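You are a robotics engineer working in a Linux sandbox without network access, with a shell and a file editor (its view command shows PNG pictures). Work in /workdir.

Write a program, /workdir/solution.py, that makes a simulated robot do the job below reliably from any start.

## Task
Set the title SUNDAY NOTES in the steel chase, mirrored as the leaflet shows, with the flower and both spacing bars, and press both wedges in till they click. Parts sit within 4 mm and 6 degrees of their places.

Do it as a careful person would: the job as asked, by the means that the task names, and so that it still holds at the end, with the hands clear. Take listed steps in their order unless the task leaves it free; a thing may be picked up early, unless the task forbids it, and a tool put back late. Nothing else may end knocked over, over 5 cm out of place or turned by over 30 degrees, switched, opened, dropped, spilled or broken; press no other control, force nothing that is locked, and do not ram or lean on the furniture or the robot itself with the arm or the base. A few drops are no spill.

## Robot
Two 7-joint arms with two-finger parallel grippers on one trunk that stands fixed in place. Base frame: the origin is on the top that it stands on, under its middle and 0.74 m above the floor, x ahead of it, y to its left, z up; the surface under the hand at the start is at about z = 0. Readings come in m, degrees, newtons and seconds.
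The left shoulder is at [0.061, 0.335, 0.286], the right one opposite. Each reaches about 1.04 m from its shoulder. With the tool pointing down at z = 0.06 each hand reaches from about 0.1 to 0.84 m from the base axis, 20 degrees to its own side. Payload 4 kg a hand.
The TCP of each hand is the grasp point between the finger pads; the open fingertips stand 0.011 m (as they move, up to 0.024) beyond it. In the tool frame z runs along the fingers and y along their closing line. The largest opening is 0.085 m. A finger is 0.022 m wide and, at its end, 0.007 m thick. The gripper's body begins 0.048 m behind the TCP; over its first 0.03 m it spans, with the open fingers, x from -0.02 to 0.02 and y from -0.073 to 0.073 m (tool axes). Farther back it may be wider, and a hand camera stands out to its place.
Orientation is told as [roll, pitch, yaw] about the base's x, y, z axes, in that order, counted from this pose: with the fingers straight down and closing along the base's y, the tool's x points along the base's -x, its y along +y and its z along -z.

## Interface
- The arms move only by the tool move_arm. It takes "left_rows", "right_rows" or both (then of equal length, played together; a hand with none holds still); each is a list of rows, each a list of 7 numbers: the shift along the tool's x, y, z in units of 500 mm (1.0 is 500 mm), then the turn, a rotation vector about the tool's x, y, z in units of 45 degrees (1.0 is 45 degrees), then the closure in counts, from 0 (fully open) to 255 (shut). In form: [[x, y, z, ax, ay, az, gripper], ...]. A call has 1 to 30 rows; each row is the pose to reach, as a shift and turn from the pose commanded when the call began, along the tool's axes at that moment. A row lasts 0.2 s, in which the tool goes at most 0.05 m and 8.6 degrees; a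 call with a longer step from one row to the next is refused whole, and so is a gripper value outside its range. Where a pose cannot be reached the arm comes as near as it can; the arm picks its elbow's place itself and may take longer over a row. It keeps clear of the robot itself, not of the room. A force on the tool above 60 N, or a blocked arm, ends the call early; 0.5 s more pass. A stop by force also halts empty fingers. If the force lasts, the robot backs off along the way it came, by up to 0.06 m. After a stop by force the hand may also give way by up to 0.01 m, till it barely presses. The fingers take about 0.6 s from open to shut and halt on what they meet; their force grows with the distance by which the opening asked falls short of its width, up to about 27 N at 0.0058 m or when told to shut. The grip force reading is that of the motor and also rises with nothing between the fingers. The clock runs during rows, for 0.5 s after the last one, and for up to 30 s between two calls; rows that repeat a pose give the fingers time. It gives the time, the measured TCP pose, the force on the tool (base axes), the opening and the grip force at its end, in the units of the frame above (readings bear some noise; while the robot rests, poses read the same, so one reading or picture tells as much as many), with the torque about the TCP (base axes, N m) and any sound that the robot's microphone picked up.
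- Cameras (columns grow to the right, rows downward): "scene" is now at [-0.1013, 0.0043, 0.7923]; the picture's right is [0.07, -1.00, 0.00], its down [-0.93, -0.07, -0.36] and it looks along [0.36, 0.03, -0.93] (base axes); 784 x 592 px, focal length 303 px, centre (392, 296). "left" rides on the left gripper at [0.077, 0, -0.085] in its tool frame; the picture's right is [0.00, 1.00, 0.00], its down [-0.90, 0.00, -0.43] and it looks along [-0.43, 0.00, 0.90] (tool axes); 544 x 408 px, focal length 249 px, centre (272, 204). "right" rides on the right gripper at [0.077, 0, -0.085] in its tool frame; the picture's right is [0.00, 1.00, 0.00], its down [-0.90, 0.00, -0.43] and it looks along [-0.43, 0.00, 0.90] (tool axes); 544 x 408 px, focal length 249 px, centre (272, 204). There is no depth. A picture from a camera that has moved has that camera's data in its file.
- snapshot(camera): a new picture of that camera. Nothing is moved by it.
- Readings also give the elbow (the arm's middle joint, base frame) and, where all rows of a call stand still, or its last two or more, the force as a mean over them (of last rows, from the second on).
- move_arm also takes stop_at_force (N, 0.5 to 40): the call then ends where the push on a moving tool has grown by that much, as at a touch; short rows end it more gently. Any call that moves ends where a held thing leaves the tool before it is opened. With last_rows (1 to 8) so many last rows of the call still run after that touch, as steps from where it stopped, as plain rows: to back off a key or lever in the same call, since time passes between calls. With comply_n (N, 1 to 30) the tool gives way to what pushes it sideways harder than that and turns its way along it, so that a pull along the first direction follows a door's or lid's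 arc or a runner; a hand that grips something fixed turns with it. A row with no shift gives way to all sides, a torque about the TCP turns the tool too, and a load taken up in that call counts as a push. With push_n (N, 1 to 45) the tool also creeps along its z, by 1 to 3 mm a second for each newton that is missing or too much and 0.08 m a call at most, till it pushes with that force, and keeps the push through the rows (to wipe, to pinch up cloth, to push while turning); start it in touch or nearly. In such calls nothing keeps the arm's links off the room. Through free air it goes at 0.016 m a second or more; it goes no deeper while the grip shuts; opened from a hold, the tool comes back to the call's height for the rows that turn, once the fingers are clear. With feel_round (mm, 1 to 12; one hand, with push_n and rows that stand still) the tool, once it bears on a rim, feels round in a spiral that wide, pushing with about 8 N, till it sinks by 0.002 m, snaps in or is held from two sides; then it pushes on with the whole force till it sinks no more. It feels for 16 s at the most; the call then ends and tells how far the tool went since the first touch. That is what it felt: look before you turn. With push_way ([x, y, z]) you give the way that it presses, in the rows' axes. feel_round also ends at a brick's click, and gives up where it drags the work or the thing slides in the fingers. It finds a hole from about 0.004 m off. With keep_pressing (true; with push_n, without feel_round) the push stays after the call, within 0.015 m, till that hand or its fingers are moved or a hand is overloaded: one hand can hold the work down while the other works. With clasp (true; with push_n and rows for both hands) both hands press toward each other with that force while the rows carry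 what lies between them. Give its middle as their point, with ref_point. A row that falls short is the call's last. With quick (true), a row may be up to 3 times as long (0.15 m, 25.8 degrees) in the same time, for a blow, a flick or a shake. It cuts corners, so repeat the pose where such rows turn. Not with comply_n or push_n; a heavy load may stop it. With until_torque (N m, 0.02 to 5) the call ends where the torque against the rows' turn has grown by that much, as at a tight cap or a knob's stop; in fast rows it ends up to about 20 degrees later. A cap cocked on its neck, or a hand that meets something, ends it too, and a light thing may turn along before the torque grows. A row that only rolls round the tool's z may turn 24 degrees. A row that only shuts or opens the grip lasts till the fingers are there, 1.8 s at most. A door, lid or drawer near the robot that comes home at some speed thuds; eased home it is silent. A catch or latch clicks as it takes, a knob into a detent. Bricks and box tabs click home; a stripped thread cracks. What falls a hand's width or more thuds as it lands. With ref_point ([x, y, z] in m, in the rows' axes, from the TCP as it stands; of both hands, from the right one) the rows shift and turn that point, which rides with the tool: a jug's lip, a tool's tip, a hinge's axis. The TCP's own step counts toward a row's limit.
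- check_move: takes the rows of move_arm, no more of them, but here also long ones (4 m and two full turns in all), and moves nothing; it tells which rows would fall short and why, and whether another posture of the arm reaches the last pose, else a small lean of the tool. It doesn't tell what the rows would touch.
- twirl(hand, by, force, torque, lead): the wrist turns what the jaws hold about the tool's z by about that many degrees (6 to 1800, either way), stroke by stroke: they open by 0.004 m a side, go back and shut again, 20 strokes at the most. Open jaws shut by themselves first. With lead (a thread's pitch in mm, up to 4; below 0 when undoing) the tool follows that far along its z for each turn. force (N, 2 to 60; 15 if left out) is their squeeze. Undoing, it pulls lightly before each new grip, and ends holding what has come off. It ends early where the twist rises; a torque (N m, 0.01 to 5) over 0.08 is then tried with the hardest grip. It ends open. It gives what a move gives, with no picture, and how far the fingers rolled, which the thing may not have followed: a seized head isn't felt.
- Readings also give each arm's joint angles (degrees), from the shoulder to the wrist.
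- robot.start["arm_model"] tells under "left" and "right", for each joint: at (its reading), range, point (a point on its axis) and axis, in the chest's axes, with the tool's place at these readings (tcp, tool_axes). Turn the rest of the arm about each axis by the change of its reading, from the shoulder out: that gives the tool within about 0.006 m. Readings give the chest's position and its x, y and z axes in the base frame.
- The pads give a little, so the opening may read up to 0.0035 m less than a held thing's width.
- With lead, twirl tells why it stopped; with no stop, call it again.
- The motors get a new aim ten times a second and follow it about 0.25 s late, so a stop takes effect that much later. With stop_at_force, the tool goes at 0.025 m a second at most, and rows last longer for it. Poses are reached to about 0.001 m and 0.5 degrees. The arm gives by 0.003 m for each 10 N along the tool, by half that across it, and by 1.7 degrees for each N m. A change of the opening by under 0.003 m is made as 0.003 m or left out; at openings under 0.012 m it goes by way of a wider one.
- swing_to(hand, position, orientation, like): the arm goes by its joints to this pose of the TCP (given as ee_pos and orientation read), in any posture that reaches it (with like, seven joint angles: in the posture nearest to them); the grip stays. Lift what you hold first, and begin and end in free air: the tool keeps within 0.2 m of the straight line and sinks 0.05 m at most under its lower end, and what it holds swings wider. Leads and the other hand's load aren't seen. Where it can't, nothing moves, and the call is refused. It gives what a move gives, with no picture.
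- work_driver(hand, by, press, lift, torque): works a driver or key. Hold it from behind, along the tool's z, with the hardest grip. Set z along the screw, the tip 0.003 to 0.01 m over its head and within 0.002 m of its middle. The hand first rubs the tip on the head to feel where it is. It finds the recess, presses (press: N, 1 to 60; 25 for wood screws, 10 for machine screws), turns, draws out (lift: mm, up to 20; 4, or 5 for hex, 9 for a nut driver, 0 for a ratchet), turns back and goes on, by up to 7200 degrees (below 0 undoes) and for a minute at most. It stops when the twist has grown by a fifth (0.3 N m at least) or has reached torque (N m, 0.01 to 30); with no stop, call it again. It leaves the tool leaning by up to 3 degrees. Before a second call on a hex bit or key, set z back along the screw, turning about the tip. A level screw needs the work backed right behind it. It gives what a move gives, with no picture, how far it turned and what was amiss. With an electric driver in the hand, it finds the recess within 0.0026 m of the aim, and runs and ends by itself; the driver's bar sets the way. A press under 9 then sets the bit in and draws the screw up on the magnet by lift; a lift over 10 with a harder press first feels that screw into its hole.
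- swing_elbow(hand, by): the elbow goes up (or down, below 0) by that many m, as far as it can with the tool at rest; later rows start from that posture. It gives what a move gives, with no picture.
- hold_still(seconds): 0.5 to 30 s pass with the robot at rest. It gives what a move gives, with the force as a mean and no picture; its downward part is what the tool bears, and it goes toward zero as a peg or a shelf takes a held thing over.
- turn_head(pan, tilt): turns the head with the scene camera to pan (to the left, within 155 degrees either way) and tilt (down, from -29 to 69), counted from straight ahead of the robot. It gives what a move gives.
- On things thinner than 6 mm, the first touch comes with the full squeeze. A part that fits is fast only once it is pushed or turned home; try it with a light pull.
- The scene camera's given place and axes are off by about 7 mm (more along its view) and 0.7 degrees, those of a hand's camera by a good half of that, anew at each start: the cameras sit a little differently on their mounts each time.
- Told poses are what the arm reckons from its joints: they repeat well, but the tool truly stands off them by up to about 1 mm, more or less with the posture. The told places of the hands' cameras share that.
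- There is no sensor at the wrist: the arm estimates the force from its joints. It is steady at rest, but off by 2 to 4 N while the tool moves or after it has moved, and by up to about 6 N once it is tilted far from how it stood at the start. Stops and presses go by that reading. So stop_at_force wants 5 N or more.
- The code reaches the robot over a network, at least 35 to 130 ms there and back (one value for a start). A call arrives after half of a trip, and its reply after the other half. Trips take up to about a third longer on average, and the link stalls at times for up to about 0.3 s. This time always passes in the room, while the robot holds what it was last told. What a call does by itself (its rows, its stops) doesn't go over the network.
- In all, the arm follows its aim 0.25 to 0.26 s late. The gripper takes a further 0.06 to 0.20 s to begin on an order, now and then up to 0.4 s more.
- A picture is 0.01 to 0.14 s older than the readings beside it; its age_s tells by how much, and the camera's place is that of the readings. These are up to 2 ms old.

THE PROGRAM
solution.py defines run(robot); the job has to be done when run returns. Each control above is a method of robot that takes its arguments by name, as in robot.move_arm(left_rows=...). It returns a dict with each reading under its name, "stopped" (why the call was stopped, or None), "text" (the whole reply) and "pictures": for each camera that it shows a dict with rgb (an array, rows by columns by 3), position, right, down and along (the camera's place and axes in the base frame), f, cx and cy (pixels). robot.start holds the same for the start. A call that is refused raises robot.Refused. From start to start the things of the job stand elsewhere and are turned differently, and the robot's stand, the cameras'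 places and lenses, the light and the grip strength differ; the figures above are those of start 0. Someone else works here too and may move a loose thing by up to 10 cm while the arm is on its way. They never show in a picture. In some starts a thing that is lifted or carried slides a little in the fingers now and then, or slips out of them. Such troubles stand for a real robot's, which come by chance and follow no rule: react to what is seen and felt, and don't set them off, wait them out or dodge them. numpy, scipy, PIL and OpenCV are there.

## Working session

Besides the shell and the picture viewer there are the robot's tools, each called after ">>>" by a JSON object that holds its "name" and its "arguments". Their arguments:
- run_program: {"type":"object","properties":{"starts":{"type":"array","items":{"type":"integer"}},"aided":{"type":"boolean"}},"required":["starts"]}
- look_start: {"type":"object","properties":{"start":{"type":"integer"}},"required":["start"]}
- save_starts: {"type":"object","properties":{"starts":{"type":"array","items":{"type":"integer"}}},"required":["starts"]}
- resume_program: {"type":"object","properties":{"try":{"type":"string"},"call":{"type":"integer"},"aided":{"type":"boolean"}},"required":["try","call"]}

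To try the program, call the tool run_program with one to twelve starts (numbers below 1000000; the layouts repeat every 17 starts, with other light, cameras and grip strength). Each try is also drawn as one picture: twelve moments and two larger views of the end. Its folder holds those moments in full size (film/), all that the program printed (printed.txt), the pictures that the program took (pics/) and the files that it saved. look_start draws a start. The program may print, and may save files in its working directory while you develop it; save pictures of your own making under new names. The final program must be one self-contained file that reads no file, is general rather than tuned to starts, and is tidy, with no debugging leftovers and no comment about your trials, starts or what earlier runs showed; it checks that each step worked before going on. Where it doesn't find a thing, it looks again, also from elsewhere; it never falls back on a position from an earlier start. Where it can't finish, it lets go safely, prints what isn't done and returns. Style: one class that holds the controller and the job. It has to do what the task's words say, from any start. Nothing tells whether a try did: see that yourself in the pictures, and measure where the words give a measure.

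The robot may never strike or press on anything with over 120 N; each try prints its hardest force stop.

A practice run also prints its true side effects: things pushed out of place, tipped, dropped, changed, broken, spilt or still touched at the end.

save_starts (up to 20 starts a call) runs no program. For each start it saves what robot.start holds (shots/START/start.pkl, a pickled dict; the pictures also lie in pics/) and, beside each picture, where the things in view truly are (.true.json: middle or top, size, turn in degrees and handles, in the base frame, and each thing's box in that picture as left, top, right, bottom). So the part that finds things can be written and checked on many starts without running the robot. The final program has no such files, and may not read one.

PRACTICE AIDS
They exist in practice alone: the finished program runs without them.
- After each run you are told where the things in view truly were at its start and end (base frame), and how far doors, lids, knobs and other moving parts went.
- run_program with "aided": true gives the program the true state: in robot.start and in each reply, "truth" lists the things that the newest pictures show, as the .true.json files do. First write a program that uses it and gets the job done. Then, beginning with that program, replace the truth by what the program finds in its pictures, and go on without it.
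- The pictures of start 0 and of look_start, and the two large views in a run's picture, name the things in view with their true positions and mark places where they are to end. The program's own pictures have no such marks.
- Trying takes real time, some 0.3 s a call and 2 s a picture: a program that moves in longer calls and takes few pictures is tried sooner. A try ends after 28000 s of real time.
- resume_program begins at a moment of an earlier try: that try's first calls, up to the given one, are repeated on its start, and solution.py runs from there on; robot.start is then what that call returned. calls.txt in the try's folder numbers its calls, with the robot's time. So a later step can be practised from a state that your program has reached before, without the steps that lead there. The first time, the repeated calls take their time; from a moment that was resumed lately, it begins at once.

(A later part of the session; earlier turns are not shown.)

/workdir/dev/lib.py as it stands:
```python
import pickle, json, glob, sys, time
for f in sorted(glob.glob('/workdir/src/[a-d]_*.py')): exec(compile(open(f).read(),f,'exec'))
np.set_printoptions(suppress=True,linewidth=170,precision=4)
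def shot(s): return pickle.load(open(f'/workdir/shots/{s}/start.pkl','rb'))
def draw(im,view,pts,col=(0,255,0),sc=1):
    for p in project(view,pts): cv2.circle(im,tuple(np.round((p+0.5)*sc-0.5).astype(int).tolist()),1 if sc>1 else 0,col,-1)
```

```bash
cd /workdir && cat src/h_job.py
```

```text
    # ------------------------------------------------------------ setting

    def seated_parts(self):
        return [Record(kind=kind, pose=self.chase @ slot) for kind, slot in SLOTS[:self.seated]]

    def measure_load(self, hand, view):
        """Finds how the part lies in the fingers now."""
        load = self.load[hand]
        pose, grip = view.tool @ load.pose, shift(*(inv(load.pose) @ shift(z=0.018))[:3, 3])
        if load.kind == 'bar':
            sigma, starts = np.array([0.0005, 0.0007, 0.0003, 0.005, 0.02, 0.005]), [(0, 0, 0)]
            view = Record(**{**vars(view), 'cover': gripper_boxes(view.tool, load.width + 0.012)})
        else:
            sigma = np.array([0.003, 0.0007, 0.001, 0.01, 0.1, 0.01])
            starts = grid((0, -0.003, 0.003), [0], (0, -0.004)) @ pose[:3, :3].T
        pose, share = fit_part([view], load.kind, pose, sigma, (), starts, grip)
        if share < 0.45:
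            raise RuntimeError(f'the {load.kind} has shifted in the hand')
        load.pose = inv(view.tool) @ pose

    def guide(self, hand, poses, slack=0.003):
        """Moves the load gently through some poses; it may meet something only that near to one of them."""
        for tool in poses @ inv(self.load[hand].pose):
            stopped = self.move(hand, [tool], step=0.003, stop_at_force=15)
            self.check_grip(hand)
            if stopped and apart(tool, self.tool(hand))[0] > slack:
                raise RuntimeError(stopped)

    def feel(self, hand, seat, goal):
        """Moves the load towards a pose in a slot's frame till it meets something, and returns its pose there."""
        load = self.load[hand]
        stopped = self.move(hand, [seat @ goal @ inv(load.pose)], step=0.001, stop_at_force=8)
        pose = inv(seat) @ self.tool(hand) @ load.pose
        self.check_grip(hand)
        if not (stopped or apart(pose, goal)[0] > 0.0015) or apart(pose, goal)[0] > 0.008:
            raise RuntimeError(f'the {load.kind} does not touch where it should')
        return pose

    def lay_bar(self, hand, seat):
        """Lines a bar up against the letters, lowers its free end, feels for the rim with it and lowers the other."""
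        self.guide(hand, seat @ np.array([slanted(-4, -8, 26, 26), slanted(-4, -8, 16, 16), slanted(-4, -2, 16, 16)]))
        touch = self.feel(hand, seat, slanted(-4, 3.5, 16, 16) @ turn('z', 0.5))
        if touch[2, 3] > 0.018:
            raise RuntimeError('the bar rests on something')
        seat = seat @ shift(y=touch[1, 3] - 0.0006) @ turn('z', yaw_of(touch))
        self.guide(hand, seat @ np.array([slanted(-4, 0, 16, 16), slanted(-4, 0, 16, 0), slanted(-2, 0, 15, 0)]))
        touch = self.feel(hand, seat, slanted(6, 0, 15, 0))
        self.guide(hand, seat @ shift(x=touch[0, 3] - 0.0005) @ way_in('bar')[-1:])

    def set_part(self, hand):
        """Carries the load into the next slot, and checks that it sits there."""
        kind, slot = SLOTS[self.seated]
        load, way = self.load[hand], way_in(kind)
        tools = self.chase @ slot @ way @ inv(load.pose)
        if not self.travel(hand, tools[0], tools[-1:]):
            raise RuntimeError(f'no way to the slot of the {kind}')
        self.check_grip(hand)
        view = self.view(hand)
        self.measure_load(hand, view)
        self.chase = self.fit_chase(view, self.chases[hand], 0.0002, [(view.tool @ load.pose, HALF_SIZES[kind], 0.001)])
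        seat = self.chase @ slot
        if kind == 'bar':
            self.lay_bar(hand, seat)
        else:
            self.guide(hand, seat @ way[1:], 0.009 if kind == 'wedge' else 0.003)
        part = self.let_go(hand, 0.005)
        if kind == 'wedge':
            return self.drive_in(hand, part)
        self.move(hand, [shift(z=0.025) @ self.aim[hand]])
        if not self.sits(self.view(hand), self.seated):
            raise RuntimeError(f'the {kind} does not sit in its place')
        return self.count_in(part)

    def drive_in(self, hand, wedge):
        """Presses the wedge that stands in the next slot, harder each time, till it has clicked.

        The fingers stand upright if the arm can reach like that, since an edge of theirs tends to tip the wedge.
        """
        top = self.chase @ SLOTS[self.seated][1] @ shift(z=HALF_SIZES['wedge'][2])
        heading = turn('z', yaw_of(self.aim[hand] @ FINGERS_DOWN))
        tool = frame(at=top[:3, 3]) @ heading @ FINGERS_DOWN @ shift(z=-tip_reach(0.012))
        self.sweep_to(hand, shift(z=0.015) @ tool, [shift(z=-0.005) @ tool])
        for force in (20, 28, 36):
            self.press(hand, top, force)
            if self.clicked:
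                self.move(hand, [shift(z=0.025) @ self.aim[hand]])
                return self.count_in(wedge)
        raise RuntimeError('the wedge does not click')

    def count_in(self, part):
        """Notes that a part sits in the next slot. The work is to be inspected before and after each bar."""
        self.forget(part)
        self.in_doubt |= any(kind == 'bar' for kind, _ in SLOTS[self.seated:self.seated + 2])
        self.seated, self.detours, self.clicked = self.seated + 1, 0, False

    def press(self, hand, spot, force, way=(0, 0, 0)):
        """Presses down on a spot with the lowest edge of the shut fingers, along a way if given, and lifts them."""
        rot = self.aim[hand][:3, :3]
        tool = frame(rot, spot[:3, 3]) @ shift(0.009 * np.clip(rot[2, 0] / 0.08, -1, 1), 0, -tip_reach(0.012))
        self.go(hand, [shift(z=0.015) @ tool])
        self.set_opening(hand, 0)
        self.move(hand, [shift(z=-0.002) @ tool], step=0.002, stop_at_force=8)
        start, end = self.aim[hand], shift(*way) @ self.aim[hand]
        poses = [*[start] * 3, *between(start, end, 3 + int(norm(way) / 0.005))]
        self.call('move_arm', **self.rows(hand, poses), push_n=force, push_way=(-rot[2]).tolist())
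        self.call('move_arm', **self.rows(hand, between(start, shift(z=0.035) @ start, 7)))
        self.aim[hand] = self.tool(hand)

    def sits(self, view, index):
        """Whether a view shows a part in its slot. A block may stand a little out of its row: the bar lines it up."""
        kind, seat = SLOTS[index][0], self.chase @ SLOTS[index][1]
        others = [part for place, part in enumerate(self.seated_parts()) if place != index]
        boxes = [*boxes_of(others), *self.rim_boxes()]
        if kind not in OUTLINES:
            inset = HALF_SIZES[kind] - (0.003, 0.003, 0)
            top = mapped(seat, inset * grid(*[np.linspace(-1, 1, 20)] * 2, [1]))
            coloured = sample(tone(view, colour_of(kind)), project(view, top[visible(view, top, boxes)])) > 0.5
            return coloured.sum() > 0.9 * len(coloured)
        starts = grid((0, -0.0025), (0, -0.004), [0]) @ seat[:3, :3].T
        pose, share = fit_part([view], kind, seat, looseness(seat, 0.002, 0.03), boxes, starts)
        out = np.clip(offset(seat, pose)[1], -0.0025, 0)
        return share > 0.45 and near(seat @ shift(y=out), pose, 0.0035, 5) and sign_match(view, kind, pose) > 0.5 \
            and not upside_down(view, kind, pose, boxes)

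    def inspect(self):
        """Looks over the chase. While no wedge is in, setting begins anew at a part that is not in its place."""
        self.in_doubt, self.astray = False, [index for index in range(self.seated) if SLOTS[index][0] != 'wedge']
        for distances in ((0.18, 0.22), (0.15,), (0.25,)):
            view = self.astray and self.look_at('bar', self.chase @ shift(z=RIM), distances, list(self.chases))
            if view:
                self.chase = self.fit_chase(view, self.chase, 0.002)
                self.astray = [index for index in self.astray if not self.sits(view, index)]
                for kind, slot in SLOTS[self.seated:self.seated + 1]:
                    if kind == 'wedge' and self.sits(view, self.seated):
                        self.parts.append(Record(**{**vars(loose(kind, self.chase @ slot)), 'sure': True}))
        first = next((index for index in self.astray if self.redone.count(index) < 2), None)
        if first is not None and SLOTS[self.seated - 1][0] != 'wedge':
            self.parts += [loose(part.kind, part.pose) for part in reversed(self.seated_parts()[first:])]
            self.seated, self.astray, self.redone = first, [], [*self.redone, first]

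    # ------------------------------------------------------------ the job

    def choose(self, kind):
        """A loose part of a kind, or a block that lies so that its sign does not show."""
        for _ in chain([None], self.searches()):
            while True:
                sure = [part for part in self.parts if part.sure and part.kind == kind]
                vague = [part for part in self.parts if not part.sure and part.looks < 3
                         and colour_of(part.kind) == colour_of(kind)]
                sure.sort(key=lambda part: (part.fails, not face_up(part), apart(self.chase, part.pose)[0]))
                if sure and not (sure[0].fails and vague):
                    return sure[0]
                if not vague:
                    break
                here = next((self.aim[hand] for hand in self.busy), self.chase)
                self.examine(min(vague, key=lambda part: (part.looks, part.kind != kind, apart(here, part.pose)[0])))
            for part in self.parts:
                if part.sure and part.kind == 'block' and kind in OUTLINES:
                    return part
        self.mishaps += MOST_MISHAPS // 2
        raise RuntimeError(f'the {kind} is nowhere to be seen')

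    def searches(self):
        """Ever wider searches for parts, one look at a time."""
        yield self.survey()
        yield from self.comb()

    def options(self, part, due):
        """Lists of holds for a part, the best first, each with whether the part is to stay low on its way.

        A part that is due is set, and one that is not face up is rolled; else it goes to a handier spot first.
        """
        verdicts = {}

        def handy(pose):
            key = tuple(np.round(pose[:3], 3).ravel() + 0.0)
            if key not in verdicts:
                verdicts[key] = self.handy(part, pose)
            return verdicts[key]

        def onward():
            if face_up(part):
                return self.setting_holds(part, part.pose) if due else []
            return self.turning_holds(part, part.pose, handy)

        yield onward(), True
        if self.detours < 2 or not due:
            yield self.shifting_holds(part, part.pose, False, handy), True
        yield onward(), False
        yield self.shifting_holds(part, part.pose, False, handy), False
        if not face_up(part):
            yield self.turning_holds(part, part.pose), False
        yield self.shifting_holds(part, part.pose, False), False
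        if part.fails < 6:
            yield self.dragging_holds(part), False

    def advance(self):
        """Does the next thing that has to be done: clears the chase, or brings the next part nearer to its slot."""
        kind, slot = SLOTS[self.seated]
        strays = [part for part in self.parts if self.in_the_way(part) and (part.sure or part.looks < 3)]
        if self.in_doubt and not strays:
            return self.inspect()
        part = min(strays, key=lambda stray: (stray.fails, stray.kind == kind)) if strays else self.choose(kind)
        if not part.sure or (self.suspect(part) and part.looks < 2):
            return self.examine(part)
        placed = part.kind == kind and any(near(self.chase @ slot, twin, 0.003, 4) for twin in twins(kind, part.pose))
        if placed and kind != 'wedge':
            return self.count_in(part)
        for holds, low in self.options(part, part.kind == kind and len(strays) < 2):
            hold = self.approach(part, holds, low)
            if hold:
                break
        else:
            vars(part).update(vars(loose(part.kind, part.pose)), fails=part.fails + 1)
            self.failed.clear()
            raise RuntimeError(f'no hand can take the {part.kind}')
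        if placed and hold.purpose == 'set':
            return self.drive_in(hold.hand, part)
        if hold.purpose == 'drag':
            return self.drag(part, hold)
        if not self.take(part, hold):
            return None
        if hold.purpose == 'set':
            return self.set_part(hold.hand)
        if hold.purpose == 'tip':
            return self.tip_over(hold.hand, part.pose @ hold.grasp.tipped)
        self.detours += not strays and hold.purpose == 'move'
        self.in_doubt |= bool(strays and self.seated)
        return self.put_aside(hold.hand, hold.rest, hold.spots)

    def recover(self):
        """After a mishap: gets the hand clear and empty, and notes where a lost part may lie."""
        for hand in self.busy:
            load = self.load[hand]
            self.in_doubt |= bool(norm((self.aim[hand] - self.chase)[:2, 3]) < 0.15)
            if load and not self.holding(hand):
                pose = resting(load.kind, np.eye(4), (self.aim[hand] @ load.pose)[:3, 3])
                self.parts.append(loose(load.kind, pose))
                self.load[hand] = None
                self.set_opening(hand, max(load.width, self.state[hand + '_grip_width']) + 0.008)
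            self.move(hand, [raised(self.aim[hand], self.shape(hand))], step=0.015)
            if self.load[hand]:
                self.put_aside(hand, upright_frames(self.aim[hand] @ load.pose)[0])

    def get_bearings(self):
        """Finds the chase and the leaflet, calibrates the cameras and looks over the table."""
        pictures = self.robot.start['pictures']
        if not self.scan(pictures['scene']):
            pictures = dict.fromkeys(HANDS)
            for hand in HANDS:
                self.move(hand, [shift(-0.05, 0, 0.15) @ self.aim[hand]], stop_at_force=15)
                self.resting[hand] = self.joints(hand)
            if not self.scan():
                raise RuntimeError('the chase is nowhere to be seen')
        for hand in HANDS:
            self.view(hand, pictures[hand])
        for hand in HANDS:
            self.park(hand)
        self.scan()
        hands = sorted(HANDS, key=lambda hand: -self.toil(hand, self.chase @ shift(z=0.1) @ FINGERS_DOWN))
        views = [view for view in map(self.sight_chase, hands) if view]
        if not views:
            raise RuntimeError('neither hand finds the chase')
        correction = self.chase @ inv(self.scene_chase)
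        self.leaflet, self.overview.pose = correction @ self.leaflet, correction @ self.overview.pose
        for view in (self.overview, *views):
            self.notice(view)

    def attempt(self, step, *arguments):
        """Runs a step and tells if it went well."""
        try:
            step(*arguments)
            return True
        except (RuntimeError, ValueError, IndexError, cv2.error, self.robot.Refused) as trouble:
            print('Trouble:', trouble)
            self.mishaps += 1
            return False

    def wind_up(self, hand):
        """Leaves an arm empty and clear of the work."""
        if self.load[hand]:
            self.move(hand, [shift(z=-self.aim[hand][2, 3]) @ self.aim[hand]], step=0.005, stop_at_force=8)
            self.let_go(hand, 0.016)
        if self.chase is not None and not self.attempt(self.park, hand):
            self.move(hand, [raised(self.aim[hand], self.shape(hand), 0.12)], stop_at_force=15)

    def work(self):
        """Does the job, parks both arms and prints what has come of it."""
        if self.attempt(self.get_bearings):
            for _ in range(MOST_STEPS):
                if self.seated < len(SLOTS) and self.mishaps < MOST_MISHAPS and not self.attempt(self.advance):
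                    while not self.attempt(self.recover) and self.mishaps < MOST_MISHAPS:
                        continue
            if not any(self.load.values()):
                self.attempt(self.inspect)
        for hand in sorted(HANDS, key=lambda hand: not self.load[hand]):
            self.attempt(self.wind_up, hand)
        undone = [NAMES.get(kind, kind) for index, (kind, _) in enumerate(SLOTS)
                  if index >= self.seated or index in self.astray]
        print('Not set: ' + ', '.join(undone) if undone else 'The title is set, and both wedges have clicked.')
```

```bash
cd /workdir && ls runs | tail -30 && ls runs/062_start31854 runs/062_start8470 && cat runs/062_start31854/printed.txt | head -40; tail -60 runs/062_start31854/calls.txt | cut -c1-220
```

```text
060_start285
060_start286
060_start287
060_start288
061_start4000
061_start4001
061_start4002
061_start4003
061_start4004
061_start4005
061_start4006
061_start4007
061_start4008
061_start4009
061_start4010
061_start4011
062_start20727
062_start31854
062_start4012
062_start4013
062_start4014
062_start4015
062_start4016
062_start5100
062_start6224
062_start7350
062_start8470
062_start9599
117_start12
118_start12
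runs/062_start31854:
calls.txt
film
film.png
pics
printed.txt
solution.py

runs/062_start8470:
calls.txt
film
film.png
pics
printed.txt
solution.py
Trouble: stopped in row 12 (right hand): the held thing left the tool; the commanded pose is now the measured one
Trouble: the right arm has no clear way up
Trouble: the right arm has no clear way up
Trouble: the right arm has no clear way up
Trouble: the right arm has no clear way up
Trouble: the right arm has no clear way up
Trouble: the right arm has no clear way up
Trouble: the right arm has no clear way up
Trouble: the right arm has no clear way up
Trouble: the right arm has no clear way up
Trouble: the right arm has no clear way up
Trouble: the right arm has no clear way up
Trouble: the right arm has no clear way up
Trouble: the right arm has no clear way up
Trouble: the right arm has no clear way up
Trouble: the right arm has no clear way up
Trouble: the right arm has no clear way up
Trouble: the right arm has no clear way up
Trouble: the right arm has no clear way up
Trouble: the right arm has no clear way up
Trouble: the right arm has no clear way up
Trouble: the right arm has no clear way up
Not set: S, U, N, D, A, Y, spacing bar, N, O, T, E, S, flower, spacing bar, wedge
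436 641.0 s move_arm
437 642.4 s move_arm
438 643.6 s move_arm
439 645.7 s move_arm
440 648.1 s swing_to
441 650.9 s swing_to
442 653.6 s swing_to
443 656.1 s swing_to
444 658.8 s swing_to
445 660.9 s swing_to
446 664.1 s swing_to
447 666.6 s swing_to
448 671.7 s swing_to
449 675.1 s swing_to
450 678.2 s swing_to
451 681.3 s swing_to
452 681.4 s check_move
453 682.7 s move_arm
454 682.8 s snapshot
455 684.6 s move_arm
456 684.7 s snapshot
457 685.6 s move_arm
458 687.6 s move_arm
459 689.0 s move_arm
460 690.0 s move_arm
461 690.3 s check_move
462 693.3 s move_arm
463 693.4 s snapshot
464 694.5 s move_arm
465 696.7 s move_arm
466 697.9 s move_arm
467 699.8 s move_arm
468 700.0 s check_move
469 702.2 s move_arm
470 703.0 s move_arm
471 704.4 s move_arm
472 706.9 s move_arm
473 708.7 s move_arm
474 710.7 s move_arm
475 711.5 s move_arm
476 714.5 s move_arm
477 717.7 s move_arm
478 721.0 s move_arm
479 724.5 s move_arm
480 727.9 s move_arm
481 731.4 s move_arm
482 734.7 s move_arm
483 738.1 s move_arm
484 741.5 s move_arm
485 744.8 s move_arm
486 748.0 s move_arm
487 751.2 s move_arm
488 754.3 s move_arm
489 757.6 s move_arm
490 760.6 s move_arm
491 763.9 s move_arm
492 766.8 s move_arm
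493 769.7 s move_arm
494 772.7 s move_arm
495 778.5 s move_arm
```

```bash
cd /workdir && cat runs/062_start8470/printed.txt; cat runs/062_start8470/calls.txt | cut -c1-200 | head -150; cat dev/resume.py; cat dev/offl.py
```

```text
Trouble: stopped in row 6 (right hand): the held thing left the tool; the commanded pose is now the measured one
Trouble: stopped in row 10 (right hand): the held thing left the tool; the commanded pose is now the measured one
Trouble: stopped in row 5 (right hand): the held thing left the tool; the commanded pose is now the measured one
Trouble: the right arm has no clear way up
Trouble: the right arm has no clear way up
Trouble: the block is not in the right hand
Trouble: the S is nowhere to be seen
Trouble: the S is nowhere to be seen
Not set: S, flower, spacing bar, wedge, wedge
1 4.8 s swing_to
2 7.0 s swing_to
3 7.1 s snapshot
4 10.1 s check_move
5 14.7 s move_arm
6 14.8 s snapshot
7 19.9 s swing_to
8 20.0 s check_move
9 24.6 s move_arm
10 24.7 s snapshot
11 29.2 s check_move
12 31.6 s move_arm
13 31.7 s snapshot
14 33.3 s check_move
15 36.7 s move_arm
16 36.8 s snapshot
17 38.9 s check_move
18 41.2 s move_arm
19 41.3 s snapshot
20 43.2 s check_move
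21 45.4 s move_arm
22 45.5 s snapshot
23 47.5 s check_move
24 49.8 s move_arm
25 49.9 s snapshot
26 51.0 s check_move
27 53.6 s move_arm
28 53.7 s snapshot
29 55.5 s move_arm
30 55.6 s snapshot
31 56.5 s move_arm
32 58.3 s move_arm
33 59.7 s move_arm
34 60.7 s move_arm
35 61.0 s check_move
36 62.6 s move_arm
37 64.0 s move_arm
38 64.8 s move_arm
39 65.5 s check_move
40 68.2 s move_arm
41 68.3 s snapshot
42 70.1 s check_move
43 74.8 s move_arm
44 76.6 s move_arm
45 76.7 s snapshot
46 77.7 s check_move
47 79.9 s move_arm
48 80.0 s snapshot
49 82.5 s check_move
50 85.3 s move_arm
51 85.4 s snapshot
52 86.9 s move_arm
53 87.0 s snapshot
54 88.0 s move_arm
55 89.8 s move_arm
56 91.3 s move_arm
57 92.3 s move_arm
58 92.7 s check_move
59 95.5 s move_arm
60 96.9 s move_arm
61 97.7 s move_arm
62 98.3 s check_move
63 101.2 s move_arm
64 101.3 s snapshot
65 103.5 s check_move
66 105.7 s move_arm
67 105.8 s snapshot
68 107.3 s check_move
69 111.1 s move_arm
70 111.2 s snapshot
71 113.2 s move_arm
72 113.4 s snapshot
73 114.3 s move_arm
74 116.3 s move_arm
75 117.7 s move_arm
76 118.7 s move_arm
77 118.9 s check_move
78 122.9 s move_arm
79 123.0 s snapshot
80 124.5 s move_arm
81 126.6 s move_arm
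82 127.6 s move_arm
83 128.6 s move_arm
84 129.8 s move_arm
85 131.0 s move_arm
86 131.9 s move_arm
87 132.0 s snapshot
88 132.7 s check_move
89 135.3 s move_arm
90 135.4 s snapshot
91 136.3 s check_move
92 140.2 s move_arm
93 140.3 s snapshot
94 141.8 s move_arm
95 141.9 s snapshot
96 142.8 s move_arm
97 144.6 s move_arm
98 145.8 s move_arm
99 146.8 s move_arm
100 147.0 s check_move
101 151.6 s move_arm
102 151.7 s snapshot
103 153.5 s move_arm
104 155.5 s move_arm
105 156.5 s move_arm
106 157.6 s move_arm
107 158.8 s move_arm
108 159.8 s move_arm
109 160.6 s move_arm
110 160.7 s snapshot
111 161.2 s check_move
112 166.1 s move_arm
113 166.2 s snapshot
114 167.8 s move_arm
115 167.9 s snapshot
116 168.8 s move_arm
117 170.8 s move_arm
118 172.1 s move_arm
119 173.1 s move_arm
120 173.2 s check_move
121 174.7 s move_arm
122 176.1 s move_arm
123 176.9 s move_arm
124 177.2 s check_move
125 182.0 s move_arm
126 182.1 s snapshot
127 184.1 s move_arm
128 184.2 s snapshot
129 185.3 s move_arm
130 187.2 s move_arm
131 188.6 s move_arm
132 189.7 s move_arm
133 189.8 s check_move
134 193.4 s move_arm
135 193.6 s snapshot
136 195.2 s move_arm
137 197.2 s move_arm
138 198.2 s move_arm
139 199.2 s move_arm
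140 200.4 s move_arm
141 201.5 s move_arm
142 202.4 s move_arm
143 202.5 s snapshot
144 204.5 s check_move
145 208.1 s move_arm
146 208.2 s snapshot
147 209.4 s move_arm
148 209.5 s snapshot
149 210.6 s move_arm
150 212.6 s move_arm
# tail for resume_program: needs START, SEATED
class Resumed(Dev):
    def __init__(self,robot):
        shot=pickle.load(open('/workdir/shots/%d/start.pkl'%START,'rb')); now=dict(robot.start)
        class P:
            start=shot
            def __getattr__(s,k): return getattr(robot,k)
        super().__init__(P()); self.scan(shot['pictures']['scene'])
        for h in HANDS: self.view(h,shot['pictures'][h])
        self.state={**self.state,**now}; self.aim={h:self.tool(h) for h in HANDS}; self.opening={h:self.state[h+'_grip_width'] for h in HANDS}; self.resting={h:self.joints(h) for h in HANDS}
        self.seated=SEATED; self.late=self.in_doubt=True
    late=False
    def scan(self,picture=None):
        if not self.late: return super().scan(picture)
        self.overview=self.view('scene'); return True
    def sight_chase(self,hand):
        view=self.look_at('chase',self.chase@shift(z=RIM/2),(0.22,0.26,0.3),[hand])
        if view:
            g=self.chase@frame(at=grid(*[np.arange(-0.018,0.02,0.006)]*2,[0]))
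            p=max((fit_edges([view],chase_edges,x,np.array([0.01,0.01,0.002,0.003,0.003,0.1]),(6,4,2)) for x in g),key=lambda f:f[1])[0]
            self.chase=self.chases[hand]=self.fit_chase(view,p,0.004)
        return view
    def view(self,camera,picture=None):
        if self.late and picture is not None and camera!='scene': return None
        return super().view(camera,None if self.late else picture)
DEV=Resumed
exec(open('/workdir/dev/lib.py').read())
def plain_views(run,start):
    """views of an unaided try from its pics"""
    S=shot(start); sc=make_view(S['pictures']['scene']); sc.cover=[]
    pts=grid(np.arange(0,0.55,.015),np.arange(-0.3,0.3,.015),[0])
    sc.logs=sc.logs-table_colour(sc,pts); chase=find_chase(sc)
    mounts,cols,offs={}, {}, {}
    for h in HANDS:
        v=make_view(S['pictures'][h]); v.tool=v.pose@inv(CAMERA_MOUNT); offs[h]=np.array(S[h+'_ee_pos'])-v.tool[:3,3]; v.tool[:3,3]+=offs[h]
        mounts[h]=camera_mount(v)[0]; v.pose=v.tool@mounts[h]; v.cover=gripper_boxes(v.tool,FULL_OPENING)
        axes=[np.arange(l+.015,hh,.015) for l,hh in zip(*TABLE)]
        cols[h]=table_colour(v,mapped(chase,grid(*axes,[0])))
    out={}
    for f in sorted(glob.glob(f'/workdir/runs/{run}/pics/*.json')):
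        n,h=f.split('/')[-1][:-5].split('_')
        if h=='scene' or n=='000': continue
        p=json.load(open(f)); p['rgb']=cv2.imread(f[:-4]+'png')[...,::-1]
        v=make_view(p); v.tool=v.pose@inv(CAMERA_MOUNT); v.tool[:3,3]+=offs[h]; v.pose=v.tool@mounts[h]; v.cover=gripper_boxes(v.tool,0.05); v.logs=v.logs-cols[h]; v.rgb=p['rgb']; v.camera=h
        out[int(n)]=v
    return chase,out
```

```bash
cd /workdir && cat src/f_see.py src/g_hands.py
```

```text
    # ------------------------------------------------------------ looking

    def view(self, camera, picture=None):
        """A new picture, with the camera's true place, what of the robot hides it, and colours against the table's."""
        if picture is None:
            self.call('snapshot', camera=camera)
            picture = self.state['pictures'][camera]
        view = make_view(picture)
        view.camera = camera
        self.lenses[camera] = {'f': view.f, 'centre': view.centre, 'size': view.size}
        if camera == 'scene':
            view.cover = [*self.trunk_boxes()[:-1], *self.arm_boxes('left'), *self.arm_boxes('right')]
        else:
            view.tool = view.pose @ inv(CAMERA_MOUNT)
            self.camera_offsets[camera].append(self.tool(camera)[:3, 3] - view.tool[:3, 3])
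            view.tool[:3, 3] += np.mean(self.camera_offsets[camera], 0)
            if camera not in self.mounts:
                self.mounts[camera] = camera_mount(view)[0]
            view.pose = view.tool @ self.mounts[camera]
            opening = self.load[camera].width if self.load[camera] else self.state[camera + '_grip_width']
            view.cover = [*self.trunk_boxes(), *gripper_boxes(view.tool, opening)]
        if camera not in self.colours:
            self.colours[camera] = table_colour(view, *self.table_points())
        view.logs, view.tones = view.logs - self.colours[camera], {}
        return view

    def table_points(self, spacing=0.015):
        """Points on the table and what may hide them; till the chase is found, points right before the robot."""
        if self.chase is None:
            return grid(np.arange(0, 0.55, spacing), np.arange(-0.3, 0.3, spacing), [0]), []
        axes = [np.arange(low + spacing, high, spacing) for low, high in zip(*TABLE)]
        return mapped(self.chase, grid(*axes, [0])), self.room_boxes()

    def scan(self, picture=None):
        """Finds the chase and the leaflet with the head's camera, which turns to either side if need be."""
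        ahead, tilt = self.robot.start['head pan, tilt']
        for pan in (ahead, ahead + 30, ahead - 30):
            if abs(self.state['head pan, tilt'][0] - pan) > 1:
                self.call('turn_head', pan=pan, tilt=tilt)
            self.overview, picture = self.view('scene', picture), None
            chase = find_chase(self.overview)
            if chase is not None:
                leaflet, share = find_leaflet(self.overview, chase)
                self.chase = self.scene_chase = chase
                self.leaflet = leaflet if share > 0.3 or self.leaflet is None else self.leaflet
                return True
        return False

    def sight_chase(self, hand):
        """Looks at the whole chase with a hand, whose own errors then go into its idea of where the chase is."""
        for distances in ((0.22, 0.26, 0.3), (0.28, 0.34), (0.2,)):
            view = self.look_at('chase', self.chase @ shift(z=RIM / 2), distances, [hand])
            found = view and find_chase(view)
            if found is not None and near(found, self.chase, 0.06, 10):
                self.chase = self.chases[hand] = self.fit_chase(view, found, 0.004)
                return view
        return None

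    def fit_chase(self, view, pose, lengthwise, boxes=()):
        """The chase's pose in a view, near a given one; `lengthwise` tells how far it may stray along x."""
        sigma = np.array([lengthwise, 0.002, 0.0003, 0.002, 0.002, 0.004])
        pose, share = fit_edges([view], chase_edges, pose, sigma, (4, 3, 2, 2), [*self.part_boxes(), *boxes])
        if share < 0.15:
            raise RuntimeError('the chase does not show where it should')
        return frame(at=pose[:3, 3]) @ turn('z', yaw_of(pose))

    def notice(self, view):
        """Brings the list of loose parts up to date with a picture."""
        boxes = self.room_boxes()
        seated, old = self.seated_parts(), list(self.parts)
        found = [new for new in find_parts(view, self.chase, boxes, seated)
                 if not any(new.kind == part.kind and apart(new.pose, part.pose)[0] < 0.01 for part in seated)]
        for new in sorted(found, key=lambda part: not part.sure):
            alike = [part for part in (old if new.sure else self.parts) if colour_of(part.kind) == colour_of(new.kind)]
            twin = min(alike, key=lambda part: distance_to(part, new), default=None)
            if twin is None or distance_to(twin, new) > (0.004 if new.sure and twin.sure
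                                                        and twin.quality < ALL_ROUND else 0.022):
                self.parts.append(Record(**vars(new), looks=0, fails=0))
                continue
            old = [part for part in old if part is not twin]
            hard_to_tell = twin.kind == ('wedge' if abs(twin.pose[2, 2]) > 0.7 else 'bar')
            if twin.sure and hard_to_tell and 'merit' in vars(new):
                same = judged(view, twin.kind, twin.pose, boxes)
                new = same if same.fits and same.merit > new.merit - 0.35 else new
            if (new.sure, 1.25 * new.quality) >= (twin.sure, twin.quality):
                vars(twin).update(vars(new))
        for part in old:
            poses = [shift(*step) @ part.pose for step in grid(*[(-0.012, 0.012)] * 2, [0])]
            if min(in_sight(view, part.kind, pose, boxes) for pose in poses) < 0.9:
                continue
            if view.f / norm(view.pose[:3, 3] - part.pose[:3, 3]) > LEAST_SCALE:
                same = judged(view, part.kind, part.pose, [*boxes, *boxes_of(seated), *self.rim_boxes()])
                if same.fits and part.kind != 'block':
                    part.pose, part.sure = same.pose, True
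                else:
                    self.forget(part)
            elif part.sure and in_sight(view, part.kind, part.pose, [*boxes, *boxes_of([*found, *seated])]) > 0.9:
                self.forget(part)

    def knows(self, part):
        return any(part is known for known in self.parts)

    def forget(self, part):
        self.parts = [known for known in self.parts if known is not part]

    def look_at(self, kind, pose, distances=(0.17, 0.22), hands=HANDS):
        """Brings a hand's camera over a thing, as straight above it as may be. Returns the view, or None."""
        yaw, lean, slant, distance = grid(range(0, 360, 30), (0, 15, -15, 30, -30, 45, 60), (8, 22, 33), distances).T
        sight = distance[:, None] * np.c_[-np.sin(np.radians(slant)), 0 * slant, np.cos(np.radians(slant))]
        tools = frame(at=pose[:3, 3]) @ turn('z', yaw) @ FINGERS_DOWN @ turn('y', lean) \
            @ frame(at=-CAMERA_MOUNT[:3, 3] - sight)
        costs = ((lean - slant) / 25) ** 2 + np.abs(lean) / 60 + 8 * distance + slant / 60
        choices = []
        for hand in hands:
            clear = self.hand_gap(hand, tools, shape_of(FULL_OPENING)) > 0.012
            fine = (index for index in np.argsort(costs) if clear[index] and len(self.free_postures(hand, tools[index]))
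                    and self.would_show(hand, tools[index], kind, pose))
            choices += [(costs[index] + self.toil(hand, tools[index]), hand, index) for index in islice(fine, 30)]
        for _, hand, index in sorted(choices)[:10]:
            self.opening[hand] = FULL_OPENING
            if self.travel(hand, tools[index]):
                return self.view(hand)
        return None

    def would_show(self, hand, tool, kind, pose):
        """Whether a hand's camera would show all of a thing from a tool pose."""
        view = Record(pose=tool @ CAMERA_MOUNT, **self.lenses[hand], cover=gripper_boxes(tool, FULL_OPENING))
        boxes = [*self.trunk_boxes(), *self.room_boxes()]
        return all(in_sight(view, kind, shift(*step) @ pose, boxes) > 0.9 for step in grid(*[(-0.008, 0.008)] * 2, [0]))

    def examine(self, part):
        """Takes a close look at a part, and more from other sides if it may not simply stand on the table."""
        part.looks += 1
        distances = ((0.17, 0.22), (0.2, 0.26), (0.15,))[part.looks % 3 - 1]
        view = self.look_at(part.kind, part.pose, distances) or self.look_at('block', part.pose)
        if view:
            self.notice(view)
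            if self.knows(part) and (self.suspect(part) if part.sure else part.looks > 1):
                self.puzzle_out(part, view)

    def in_the_way(self, part):
        """Whether a loose part lies in or on the chase, or right beside it."""
        return gap(corners_of(part.kind, part.pose), 0, [(self.chase, (*OUTSIDE, 1), 0)]) < 0.008

    def suspect(self, part):
        """Whether one view is too little to go by for a part."""
        return part.quality < ALL_ROUND and (part.fails or self.in_the_way(part) or not face_up(part))

    def puzzle_out(self, part, view):
        """Finds a part's pose from views all round it, however it leans and whatever it lies on."""
        hand, views, pivot = view.camera, [view], shift(*part.pose[:3, 3])
        start = inv(pivot) @ self.aim[hand]
        for azimuth in turn('z', yaw_of(start) + np.array([0, 120, 240])):
            for tool in pivot @ azimuth @ turn('x', [20, 12]) @ inv(azimuth) @ start:
                if self.would_show(hand, tool, 'block', part.pose) and self.sweep_to(hand, tool):
                    views.append(self.view(hand))
                    break
        known = [*self.seated_parts(), *(each for each in self.parts if each.sure and each is not part)]
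        charts = [make_chart(view, self.chase, self.room_boxes(), known) for view in views]
        if len(charts) > 1:
            kind, pose = tumbled(charts, part.kind if part.kind in RESTING_SIDES else 'block', part.pose[:3, 3],
                                 [*boxes_of(known), *self.rim_boxes()])
            if pose is not None:
                vars(part).update(kind=kind, pose=pose, sure=True, quality=ALL_ROUND)

    def survey(self):
        """Looks over the table with the head, both arms being out of the way."""
        for hand in HANDS:
            self.park(hand)
        view = self.view('scene')
        view.pose = self.chase @ inv(self.scene_chase) @ view.pose
        self.notice(view)
        return view

    def comb(self):
        """Looks over the whole table with the hands' cameras, one place at a time, the least seen first."""
        places = mapped(self.chase, grid(np.arange(-0.6, 0.61, 0.15), np.arange(-0.28, 0.36, 0.12), [0.01]))
        while len(places):
            hidden = ~visible(self.overview, places, self.room_boxes())
            place = places[(norm(places - self.chase[:3, 3], axis=1) - 0.3 * hidden).argmin()]
            view = self.look_at('block', shift(*place), (0.26, 0.3))
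            left = norm(places - place, axis=1) > 0.01
            if view:
                self.notice(view)
                left &= np.array([in_sight(view, 'bar', shift(*spot)) < 1 for spot in places])
                yield
            places = places[left]

    # ------------------------------------------------------------ choosing grasps

    def toil(self, hand, tool):
        """How much work it is to bring the tool to a pose; infinite where the arm cannot get there."""
        joints = self.free_postures(hand, tool)
        work = effort(self.joints(hand), joints) / 2 + strain(self.arms[hand], joints)
        return work.min(initial=np.inf) + 0.4 * (other(hand) in self.busy)

    def holds(self, part, pose, grasps):
        """The grasps with which a hand can take a part that lies at a pose, the best first."""
        pose = grounded(part.kind, pose)
        poses = twins(part.kind, pose) if pose[2, 2] > 0.7 else [pose]
        choices = []
        for pose, grasp, hand in product(poses, grasps, HANDS):
            tool = pose @ grasp.pose
            toil = self.toil(hand, tool)
            if toil == np.inf or not len(self.free_postures(hand, tool @ HOVER)):
                continue
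            way = np.array([tool, tool @ shift(z=-0.015), tool @ HOVER])
            spare = next((spare for spare in (0.016, 0.008)
                          if self.hand_gap(hand, way, shape_of(grasp.width + spare), part).min() > 0.0002), None)
            standoff = spare and next((step for step in STANDOFFS if len(self.free_postures(hand, tool @ step))
                                       and self.hand_gap(hand, tool @ step, shape_of(0.05)) > 0.008), None)
            tries = sum(near(tool, aim, 0.015, 20) + near(tool, aim, 0.03, 360) for used, aim in self.failed
                        if used == hand)
            if standoff is not None and tries < 4:
                shut = shape_of(grasp.width - 0.002)
                pinches = gap(mapped(tool, shut.centres), shut.radii, self.part_boxes(part)) < 0
                choices.append(Record(hand=hand, pose=pose, grasp=grasp, opening=grasp.width + spare, standoff=standoff,
                                      load=Record(kind=part.kind, width=grasp.width, pose=squared(inv(grasp.pose))),
                                      cost=grasp.cost + toil + (spare < 0.01) + tries / 2 + 2 * pinches))
        return sorted(choices, key=lambda hold: hold.cost)

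    def can_put(self, hand, part, width, tools):
        """Whether a hand reaches some poses and has room there to let go of a part."""
        return all(len(self.free_postures(hand, tool)) for tool in (tools[0], tools[-1])) \
            and self.hand_gap(hand, np.array(tools), shape_of(width + 0.004), part).min() > 0

    def setting_holds(self, part, pose):
        """The holds with which a part can go straight into the next slot of its kind."""
        kind, slot = next((entry for entry in SLOTS[self.seated:] if entry[0] == part.kind), SLOTS[0])
        way = self.chase @ slot @ way_in(kind)[[0, -1]]
        choices = [hold for hold in self.holds(part, pose, setting_grasps(kind, slot)) if hold.hand in self.chases
                   and self.can_put(hold.hand, part, hold.grasp.width, way @ hold.grasp.pose)]
        for hold in choices:
            hold.targets, hold.purpose = [way @ hold.grasp.pose], 'set'
            hold.cost += self.toil(hold.hand, hold.targets[0][0]) / 2
        return sorted(choices, key=lambda hold: hold.cost)

    def shifting_holds(self, part, pose, roll, wanted=lambda pose: True):
        """The holds with which a part can be moved, or rolled by a quarter turn, to wanted poses on free spots."""
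        spots = self.free_spots(part.kind, part)
        grasps = (rolling_grasps if roll else moving_grasps)(part.kind, pose)
        for hold in self.holds(part, pose, grasps)[:24]:
            hold.rest, hold.purpose = hold.grasp.box @ turn('y', -90 * roll), 'roll' if roll else 'move'
            places = self.places_for(hold.hand, hold.load, hold.rest, hold.pose @ hold.grasp.pose, spots, part)
            places = (place for place in places if not near(place, pose, 0.04, 25) and wanted(place))
            hold.spots = list(islice(places, 3))
            hold.targets = [[shift(z=0.025) @ tool, tool] for tool in (spot @ hold.grasp.pose for spot in hold.spots)]
            if hold.spots:
                yield hold

    def turning_holds(self, part, pose, wanted=lambda pose: True):
        """The holds with which a part that is not face up gets a quarter turn; a bar is tipped over where it lies."""
        if part.kind != 'bar':
            yield from self.shifting_holds(part, pose, True, wanted)
            return
        for hold in self.holds(part, pose, tipping_grasps(pose)):
            tool, hold.purpose = hold.pose @ hold.grasp.tipped, 'tip'
            hold.targets = [[shift(z=0.025) @ tool, shift(z=0.01) @ tool]]
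            if self.can_put(hold.hand, part, hold.grasp.width + 0.004, hold.targets[0]):
                yield hold

    def dragging_holds(self, part):
        """The holds with which a part that no fingers fit around can be dragged to where it has more room."""
        boxes = [*self.part_boxes(part), *self.rim_boxes(), *self.trunk_boxes(0.04), *self.room_boxes()]
        headings = turn('z', yaw_of(part.pose) + np.arange(0, 360, 15))
        ways = mapped(headings, [(0.02, 0, 0), (0.04, 0, 0)]).reshape(-1, 3)
        sections = corners_of(part.kind, part.pose).reshape(-1, 4, 3)
        rooms = gap(sections + np.linspace(0, ways, 9)[..., None, None, :], 0, boxes)
        gains = (rooms[-1] - rooms[0]).mean(1) * (rooms.min((0, 2)) > min(rooms[0].min(), 0.002) - 0.001)
        for hold in self.holds(part, part.pose, dragging_grasps(part.kind, part.pose)) if gains.max() > 0.005 else ():
            hold.way, hold.purpose = ways[gains.argmax()], 'drag'
            yield hold

    def free_spots(self, kind, skip=None):
        """Poses on the table or on a board with room for a part and a hand around them, and how awkward each is."""
        size = HALF_SIZES[kind] * (1, 1, 0) if kind == 'bar' else np.array([0.017, 0.017, 0])
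        choices = grid(np.arange(-0.42, 0.43, 0.035), np.arange(-0.245, 0.18, 0.035), [0], np.arange(0, 360, 30))
        spots = self.chase @ frame(at=choices[:, :3]) @ turn('z', choices[:, 3])
        points = mapped(spots, grid(np.linspace(-1, 1, 5), (-1, 0, 1), [0]) * (size + (0.012, 0.012, 0)))
        blue = sample(tone(self.overview, 'blue'), project(self.overview, points))
        table, board = (np.abs(blue) < 0.13).mean(1), ((blue > 0.2) & (blue < 0.6)).mean(1)
        spots[:, 2, 3] += BOARD * (board > table)
        boxes = [*self.part_boxes(skip), *self.rim_boxes(), (self.chase, (*POCKET, RIM), 0)]
        tall = gap(points, 0, [*self.trunk_boxes(), *self.room_boxes()])
        room = np.minimum(gap(points, 0, boxes), tall - 0.05)
        reach = np.array([norm(spots[:, :2, 3] - arm.points[1, :2], axis=1) for arm in self.arms.values()])
        awkward = np.maximum(0, np.abs(reach - 0.47) - 0.1)
        costs = norm(choices[:, :2], axis=1) + 4 * awkward.min(0) + awkward.max(0) - 4 * np.minimum(room, 0.04) \
            - 2 * np.minimum(tall, 0.15) + 0.05 * board
        fine = visible(self.overview, points).all(1) & (np.minimum(table, board) < 0.1) & (room > 0.012)
        return Record(poses=spots[fine], costs=costs[fine])

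    def places_for(self, hand, load, rest, start, spots, skip=None):
        """Poses on free spots, with the part's frame `rest` level, at which a hand can leave its load."""
        poses = spots.poses @ shift(z=np.abs(rest[:3, 2]) @ HALF_SIZES[load.kind]) @ inv(rest)
        tools = poses @ inv(load.pose)
        wrists = norm(tools[:, :3, 3] - WRIST_LENGTH * tools[:, :3, 2] - self.arms[hand].points[1], axis=1)
        distances, angles = apart(start, tools)
        costs = spots.costs + distances / 3 + angles / 600 + 3 * np.maximum(0, np.abs(wrists - 0.52) - 0.12)
        fine = (poses[index] for index in np.argsort(costs)[:300] if self.can_put(
            hand, skip, load.width + 0.012, [shift(z=0.025) @ tools[index], tools[index] @ HOVER, tools[index]]))
        return islice(fine, 30)

    def leads_on(self, part, hold, joints):
        """Whether a tool path leads from a grasp, made in a given posture, to one of the hold's targets."""
        tool, shape = hold.pose @ hold.grasp.pose, shape_of(0, hold.load)
        return any(any(self.routes(hold.hand, joints, [tool, *target], shape, part)) for target in hold.targets)

    def handy(self, part, pose):
        """Whether a part that lay at a pose could be set, or else rolled, from there without lifting it high."""
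        if pose[2, 2] > 0.7 and part.kind == 'block':
            return True
        holds = self.setting_holds(part, pose) if pose[2, 2] > 0.7 else self.turning_holds(part, pose)
        for hold in islice(holds, 3):
            joints = self.free_postures(hold.hand, hold.pose @ hold.grasp.pose)
            if self.leads_on(part, hold, joints[strain(self.arms[hold.hand], joints).argmin()]):
                return True
        return False

    # ------------------------------------------------------------ taking and putting down

    def approach(self, part, holds, low):
        """Brings a hand near a part for the first of some holds to which there is a way, and returns that hold.

        If the part is to stay low, the arm takes a posture from which it can carry it along a tool path.
        """
        for hold in islice(holds, 8):
            tool, self.opening[hold.hand] = hold.pose @ hold.grasp.pose, hold.opening
            suits = partial(self.leads_on, part, hold) if low else None
            if self.travel(hold.hand, tool @ hold.standoff, [tool @ HOVER, tool], suits):
                return hold
        return None

    def take(self, part, hold):
        """Measures a part in two pictures, grips it and lifts it. Tells if it lay as planned for."""
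        hand, kind, grasp = hold.hand, part.kind, hold.grasp
        views, before = [self.view(hand)], part.pose
        self.failed.append((hand, hold.pose @ grasp.pose))
        self.notice(views[0])
        pose = min(twins(kind, part.pose), key=lambda twin: apart(hold.pose, twin)[1])
        if part.kind != kind or not self.knows(part) or apart(hold.pose, pose)[1] > 15:
            return False
        boxes = [*self.part_boxes(part), *self.rim_boxes()]
        starts = grid(*[(0, -0.003, 0.003)] * 2, [0]) if part.pose is before else [(0, 0, 0)]
        pose = fit_part(views, kind, pose, looseness(pose, 0.002, 0.05), boxes, starts)[0]
        self.go(hand, [levelled(kind, pose) @ grasp.pose @ HOVER])
        views.append(self.view(hand))
        pose, share = settled(views, kind, pose, boxes)
        if kind == 'wedge' and face_up(part):
            flipped, rival = settled(views, kind, shift(z=0.007) @ pose @ turn('x', 180), boxes)
            if rival > share + 0.06 + 10 * min(0, corners_of(kind, pose)[:, 2].min()):
                part.pose, part.quality = flipped, ALL_ROUND
                return False
        part.sure, part.quality = False, 0
        if share < 0.5:
            part.fails, part.looks = part.fails + 1, 0
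            return False
        part.pose = pose = grounded(kind, pose, -0.001)
        tool = pose @ grasp.pose
        self.go(hand, [tool @ shift(z=-0.03)])
        self.go(hand, [tool], step=0.005, stop_at_force=12)
        self.set_opening(hand, 0)
        self.load[hand] = Record(kind=kind, width=grasp.width, pose=squared(inv(self.tool(hand)) @ pose))
        self.forget(part)
        if kind == 'block' and 0.016 < self.state[hand + '_grip_width'] < 0.034:
            self.load[hand].width = self.state[hand + '_grip_width']
        if kind == 'bar' and abs(abs(self.state[hand + '_grip_width'] - grasp.width) - 0.004) < 0.001:
            part = self.let_go(hand, 0.012)
            part.pose, part.sure = max(part.pose @ turn('x', [90, -90]), key=lambda pose: pose[2, 2]), True
            return False
        self.check_grip(hand)
        self.go(hand, [shift(z=0.015) @ self.aim[hand]], step=0.008)
        self.check_grip(hand)
        self.failed.pop()
        return True

    def holding(self, hand):
        """Whether the opening agrees with the load's width."""
        return -0.0055 < self.state[hand + '_grip_width'] - self.load[hand].width < 0.0045

    def check_grip(self, hand):
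        if not self.holding(hand):
            raise RuntimeError(f'the {self.load[hand].kind} is not in the {hand} hand')

    def let_go(self, hand, spare):
        """Opens the fingers and draws them back. The part counts as a loose one that lies where it was left."""
        load, self.load[hand] = self.load[hand], None
        part = loose(load.kind, self.tool(hand) @ load.pose)
        self.parts.append(part)
        self.set_opening(hand, load.width + spare)
        self.move(hand, [self.aim[hand] @ shift(z=-0.02)], step=0.01)
        return part

    def tip_over(self, hand, tool):
        """Stands a bar on one of its lower edges, leaning so far that it falls flat once the fingers are gone."""
        if not self.travel(hand, shift(z=0.025) @ tool, [shift(z=0.01) @ tool]):
            raise RuntimeError('no way to tip the bar over')
        self.check_grip(hand)
        self.move(hand, [shift(z=-0.001) @ tool], step=0.002, stop_at_force=6)
        part = self.let_go(hand, 0.005)
        part.pose = resting('bar', turn('z', yaw_of(part.pose)), part.pose[:3, 3])
        self.move(hand, [shift(z=0.04) @ self.aim[hand]])

    def drag(self, part, hold):
        """Drags a part along under the shut fingers; where it ends is to be seen anew."""
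        self.go(hold.hand, [hold.pose @ hold.grasp.pose @ HOVER])
        self.press(hold.hand, hold.pose @ hold.grasp.top, 8, hold.way)
        vars(part).update(vars(loose(part.kind, shift(*hold.way) @ part.pose)), fails=part.fails + 1)

    def put_aside(self, hand, rest, planned=()):
        """Puts the load down with its frame `rest` level, at one of some planned poses or else on any free spot."""
        load = self.load[hand]
        poses = [*planned, *islice(self.places_for(hand, load, rest, self.aim[hand], self.free_spots(load.kind)), 8)]
        for go_to, pose in product((self.sweep_to, self.swing_over), poses):
            tool = pose @ inv(load.pose)
            if self.can_put(hand, None, load.width + 0.012, [tool]) and go_to(hand, shift(z=0.025) @ tool, [tool]):
                self.check_grip(hand)
                self.move(hand, [shift(z=0.008) @ tool], step=0.005, stop_at_force=12)
                self.move(hand, [shift(z=-0.001) @ tool], step=0.002, stop_at_force=8)
                self.check_grip(hand)
                if self.tool(hand)[2, 3] - tool[2, 3] > 0.012:
                    self.parts.append(loose('block', pose))
                    raise RuntimeError(f'something lies under the {load.kind}')
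                part = self.let_go(hand, 0.016)
                part.pose, part.sure = pose, load.kind != 'block'
                return
        raise RuntimeError(f'no room to put the {load.kind} down')
```

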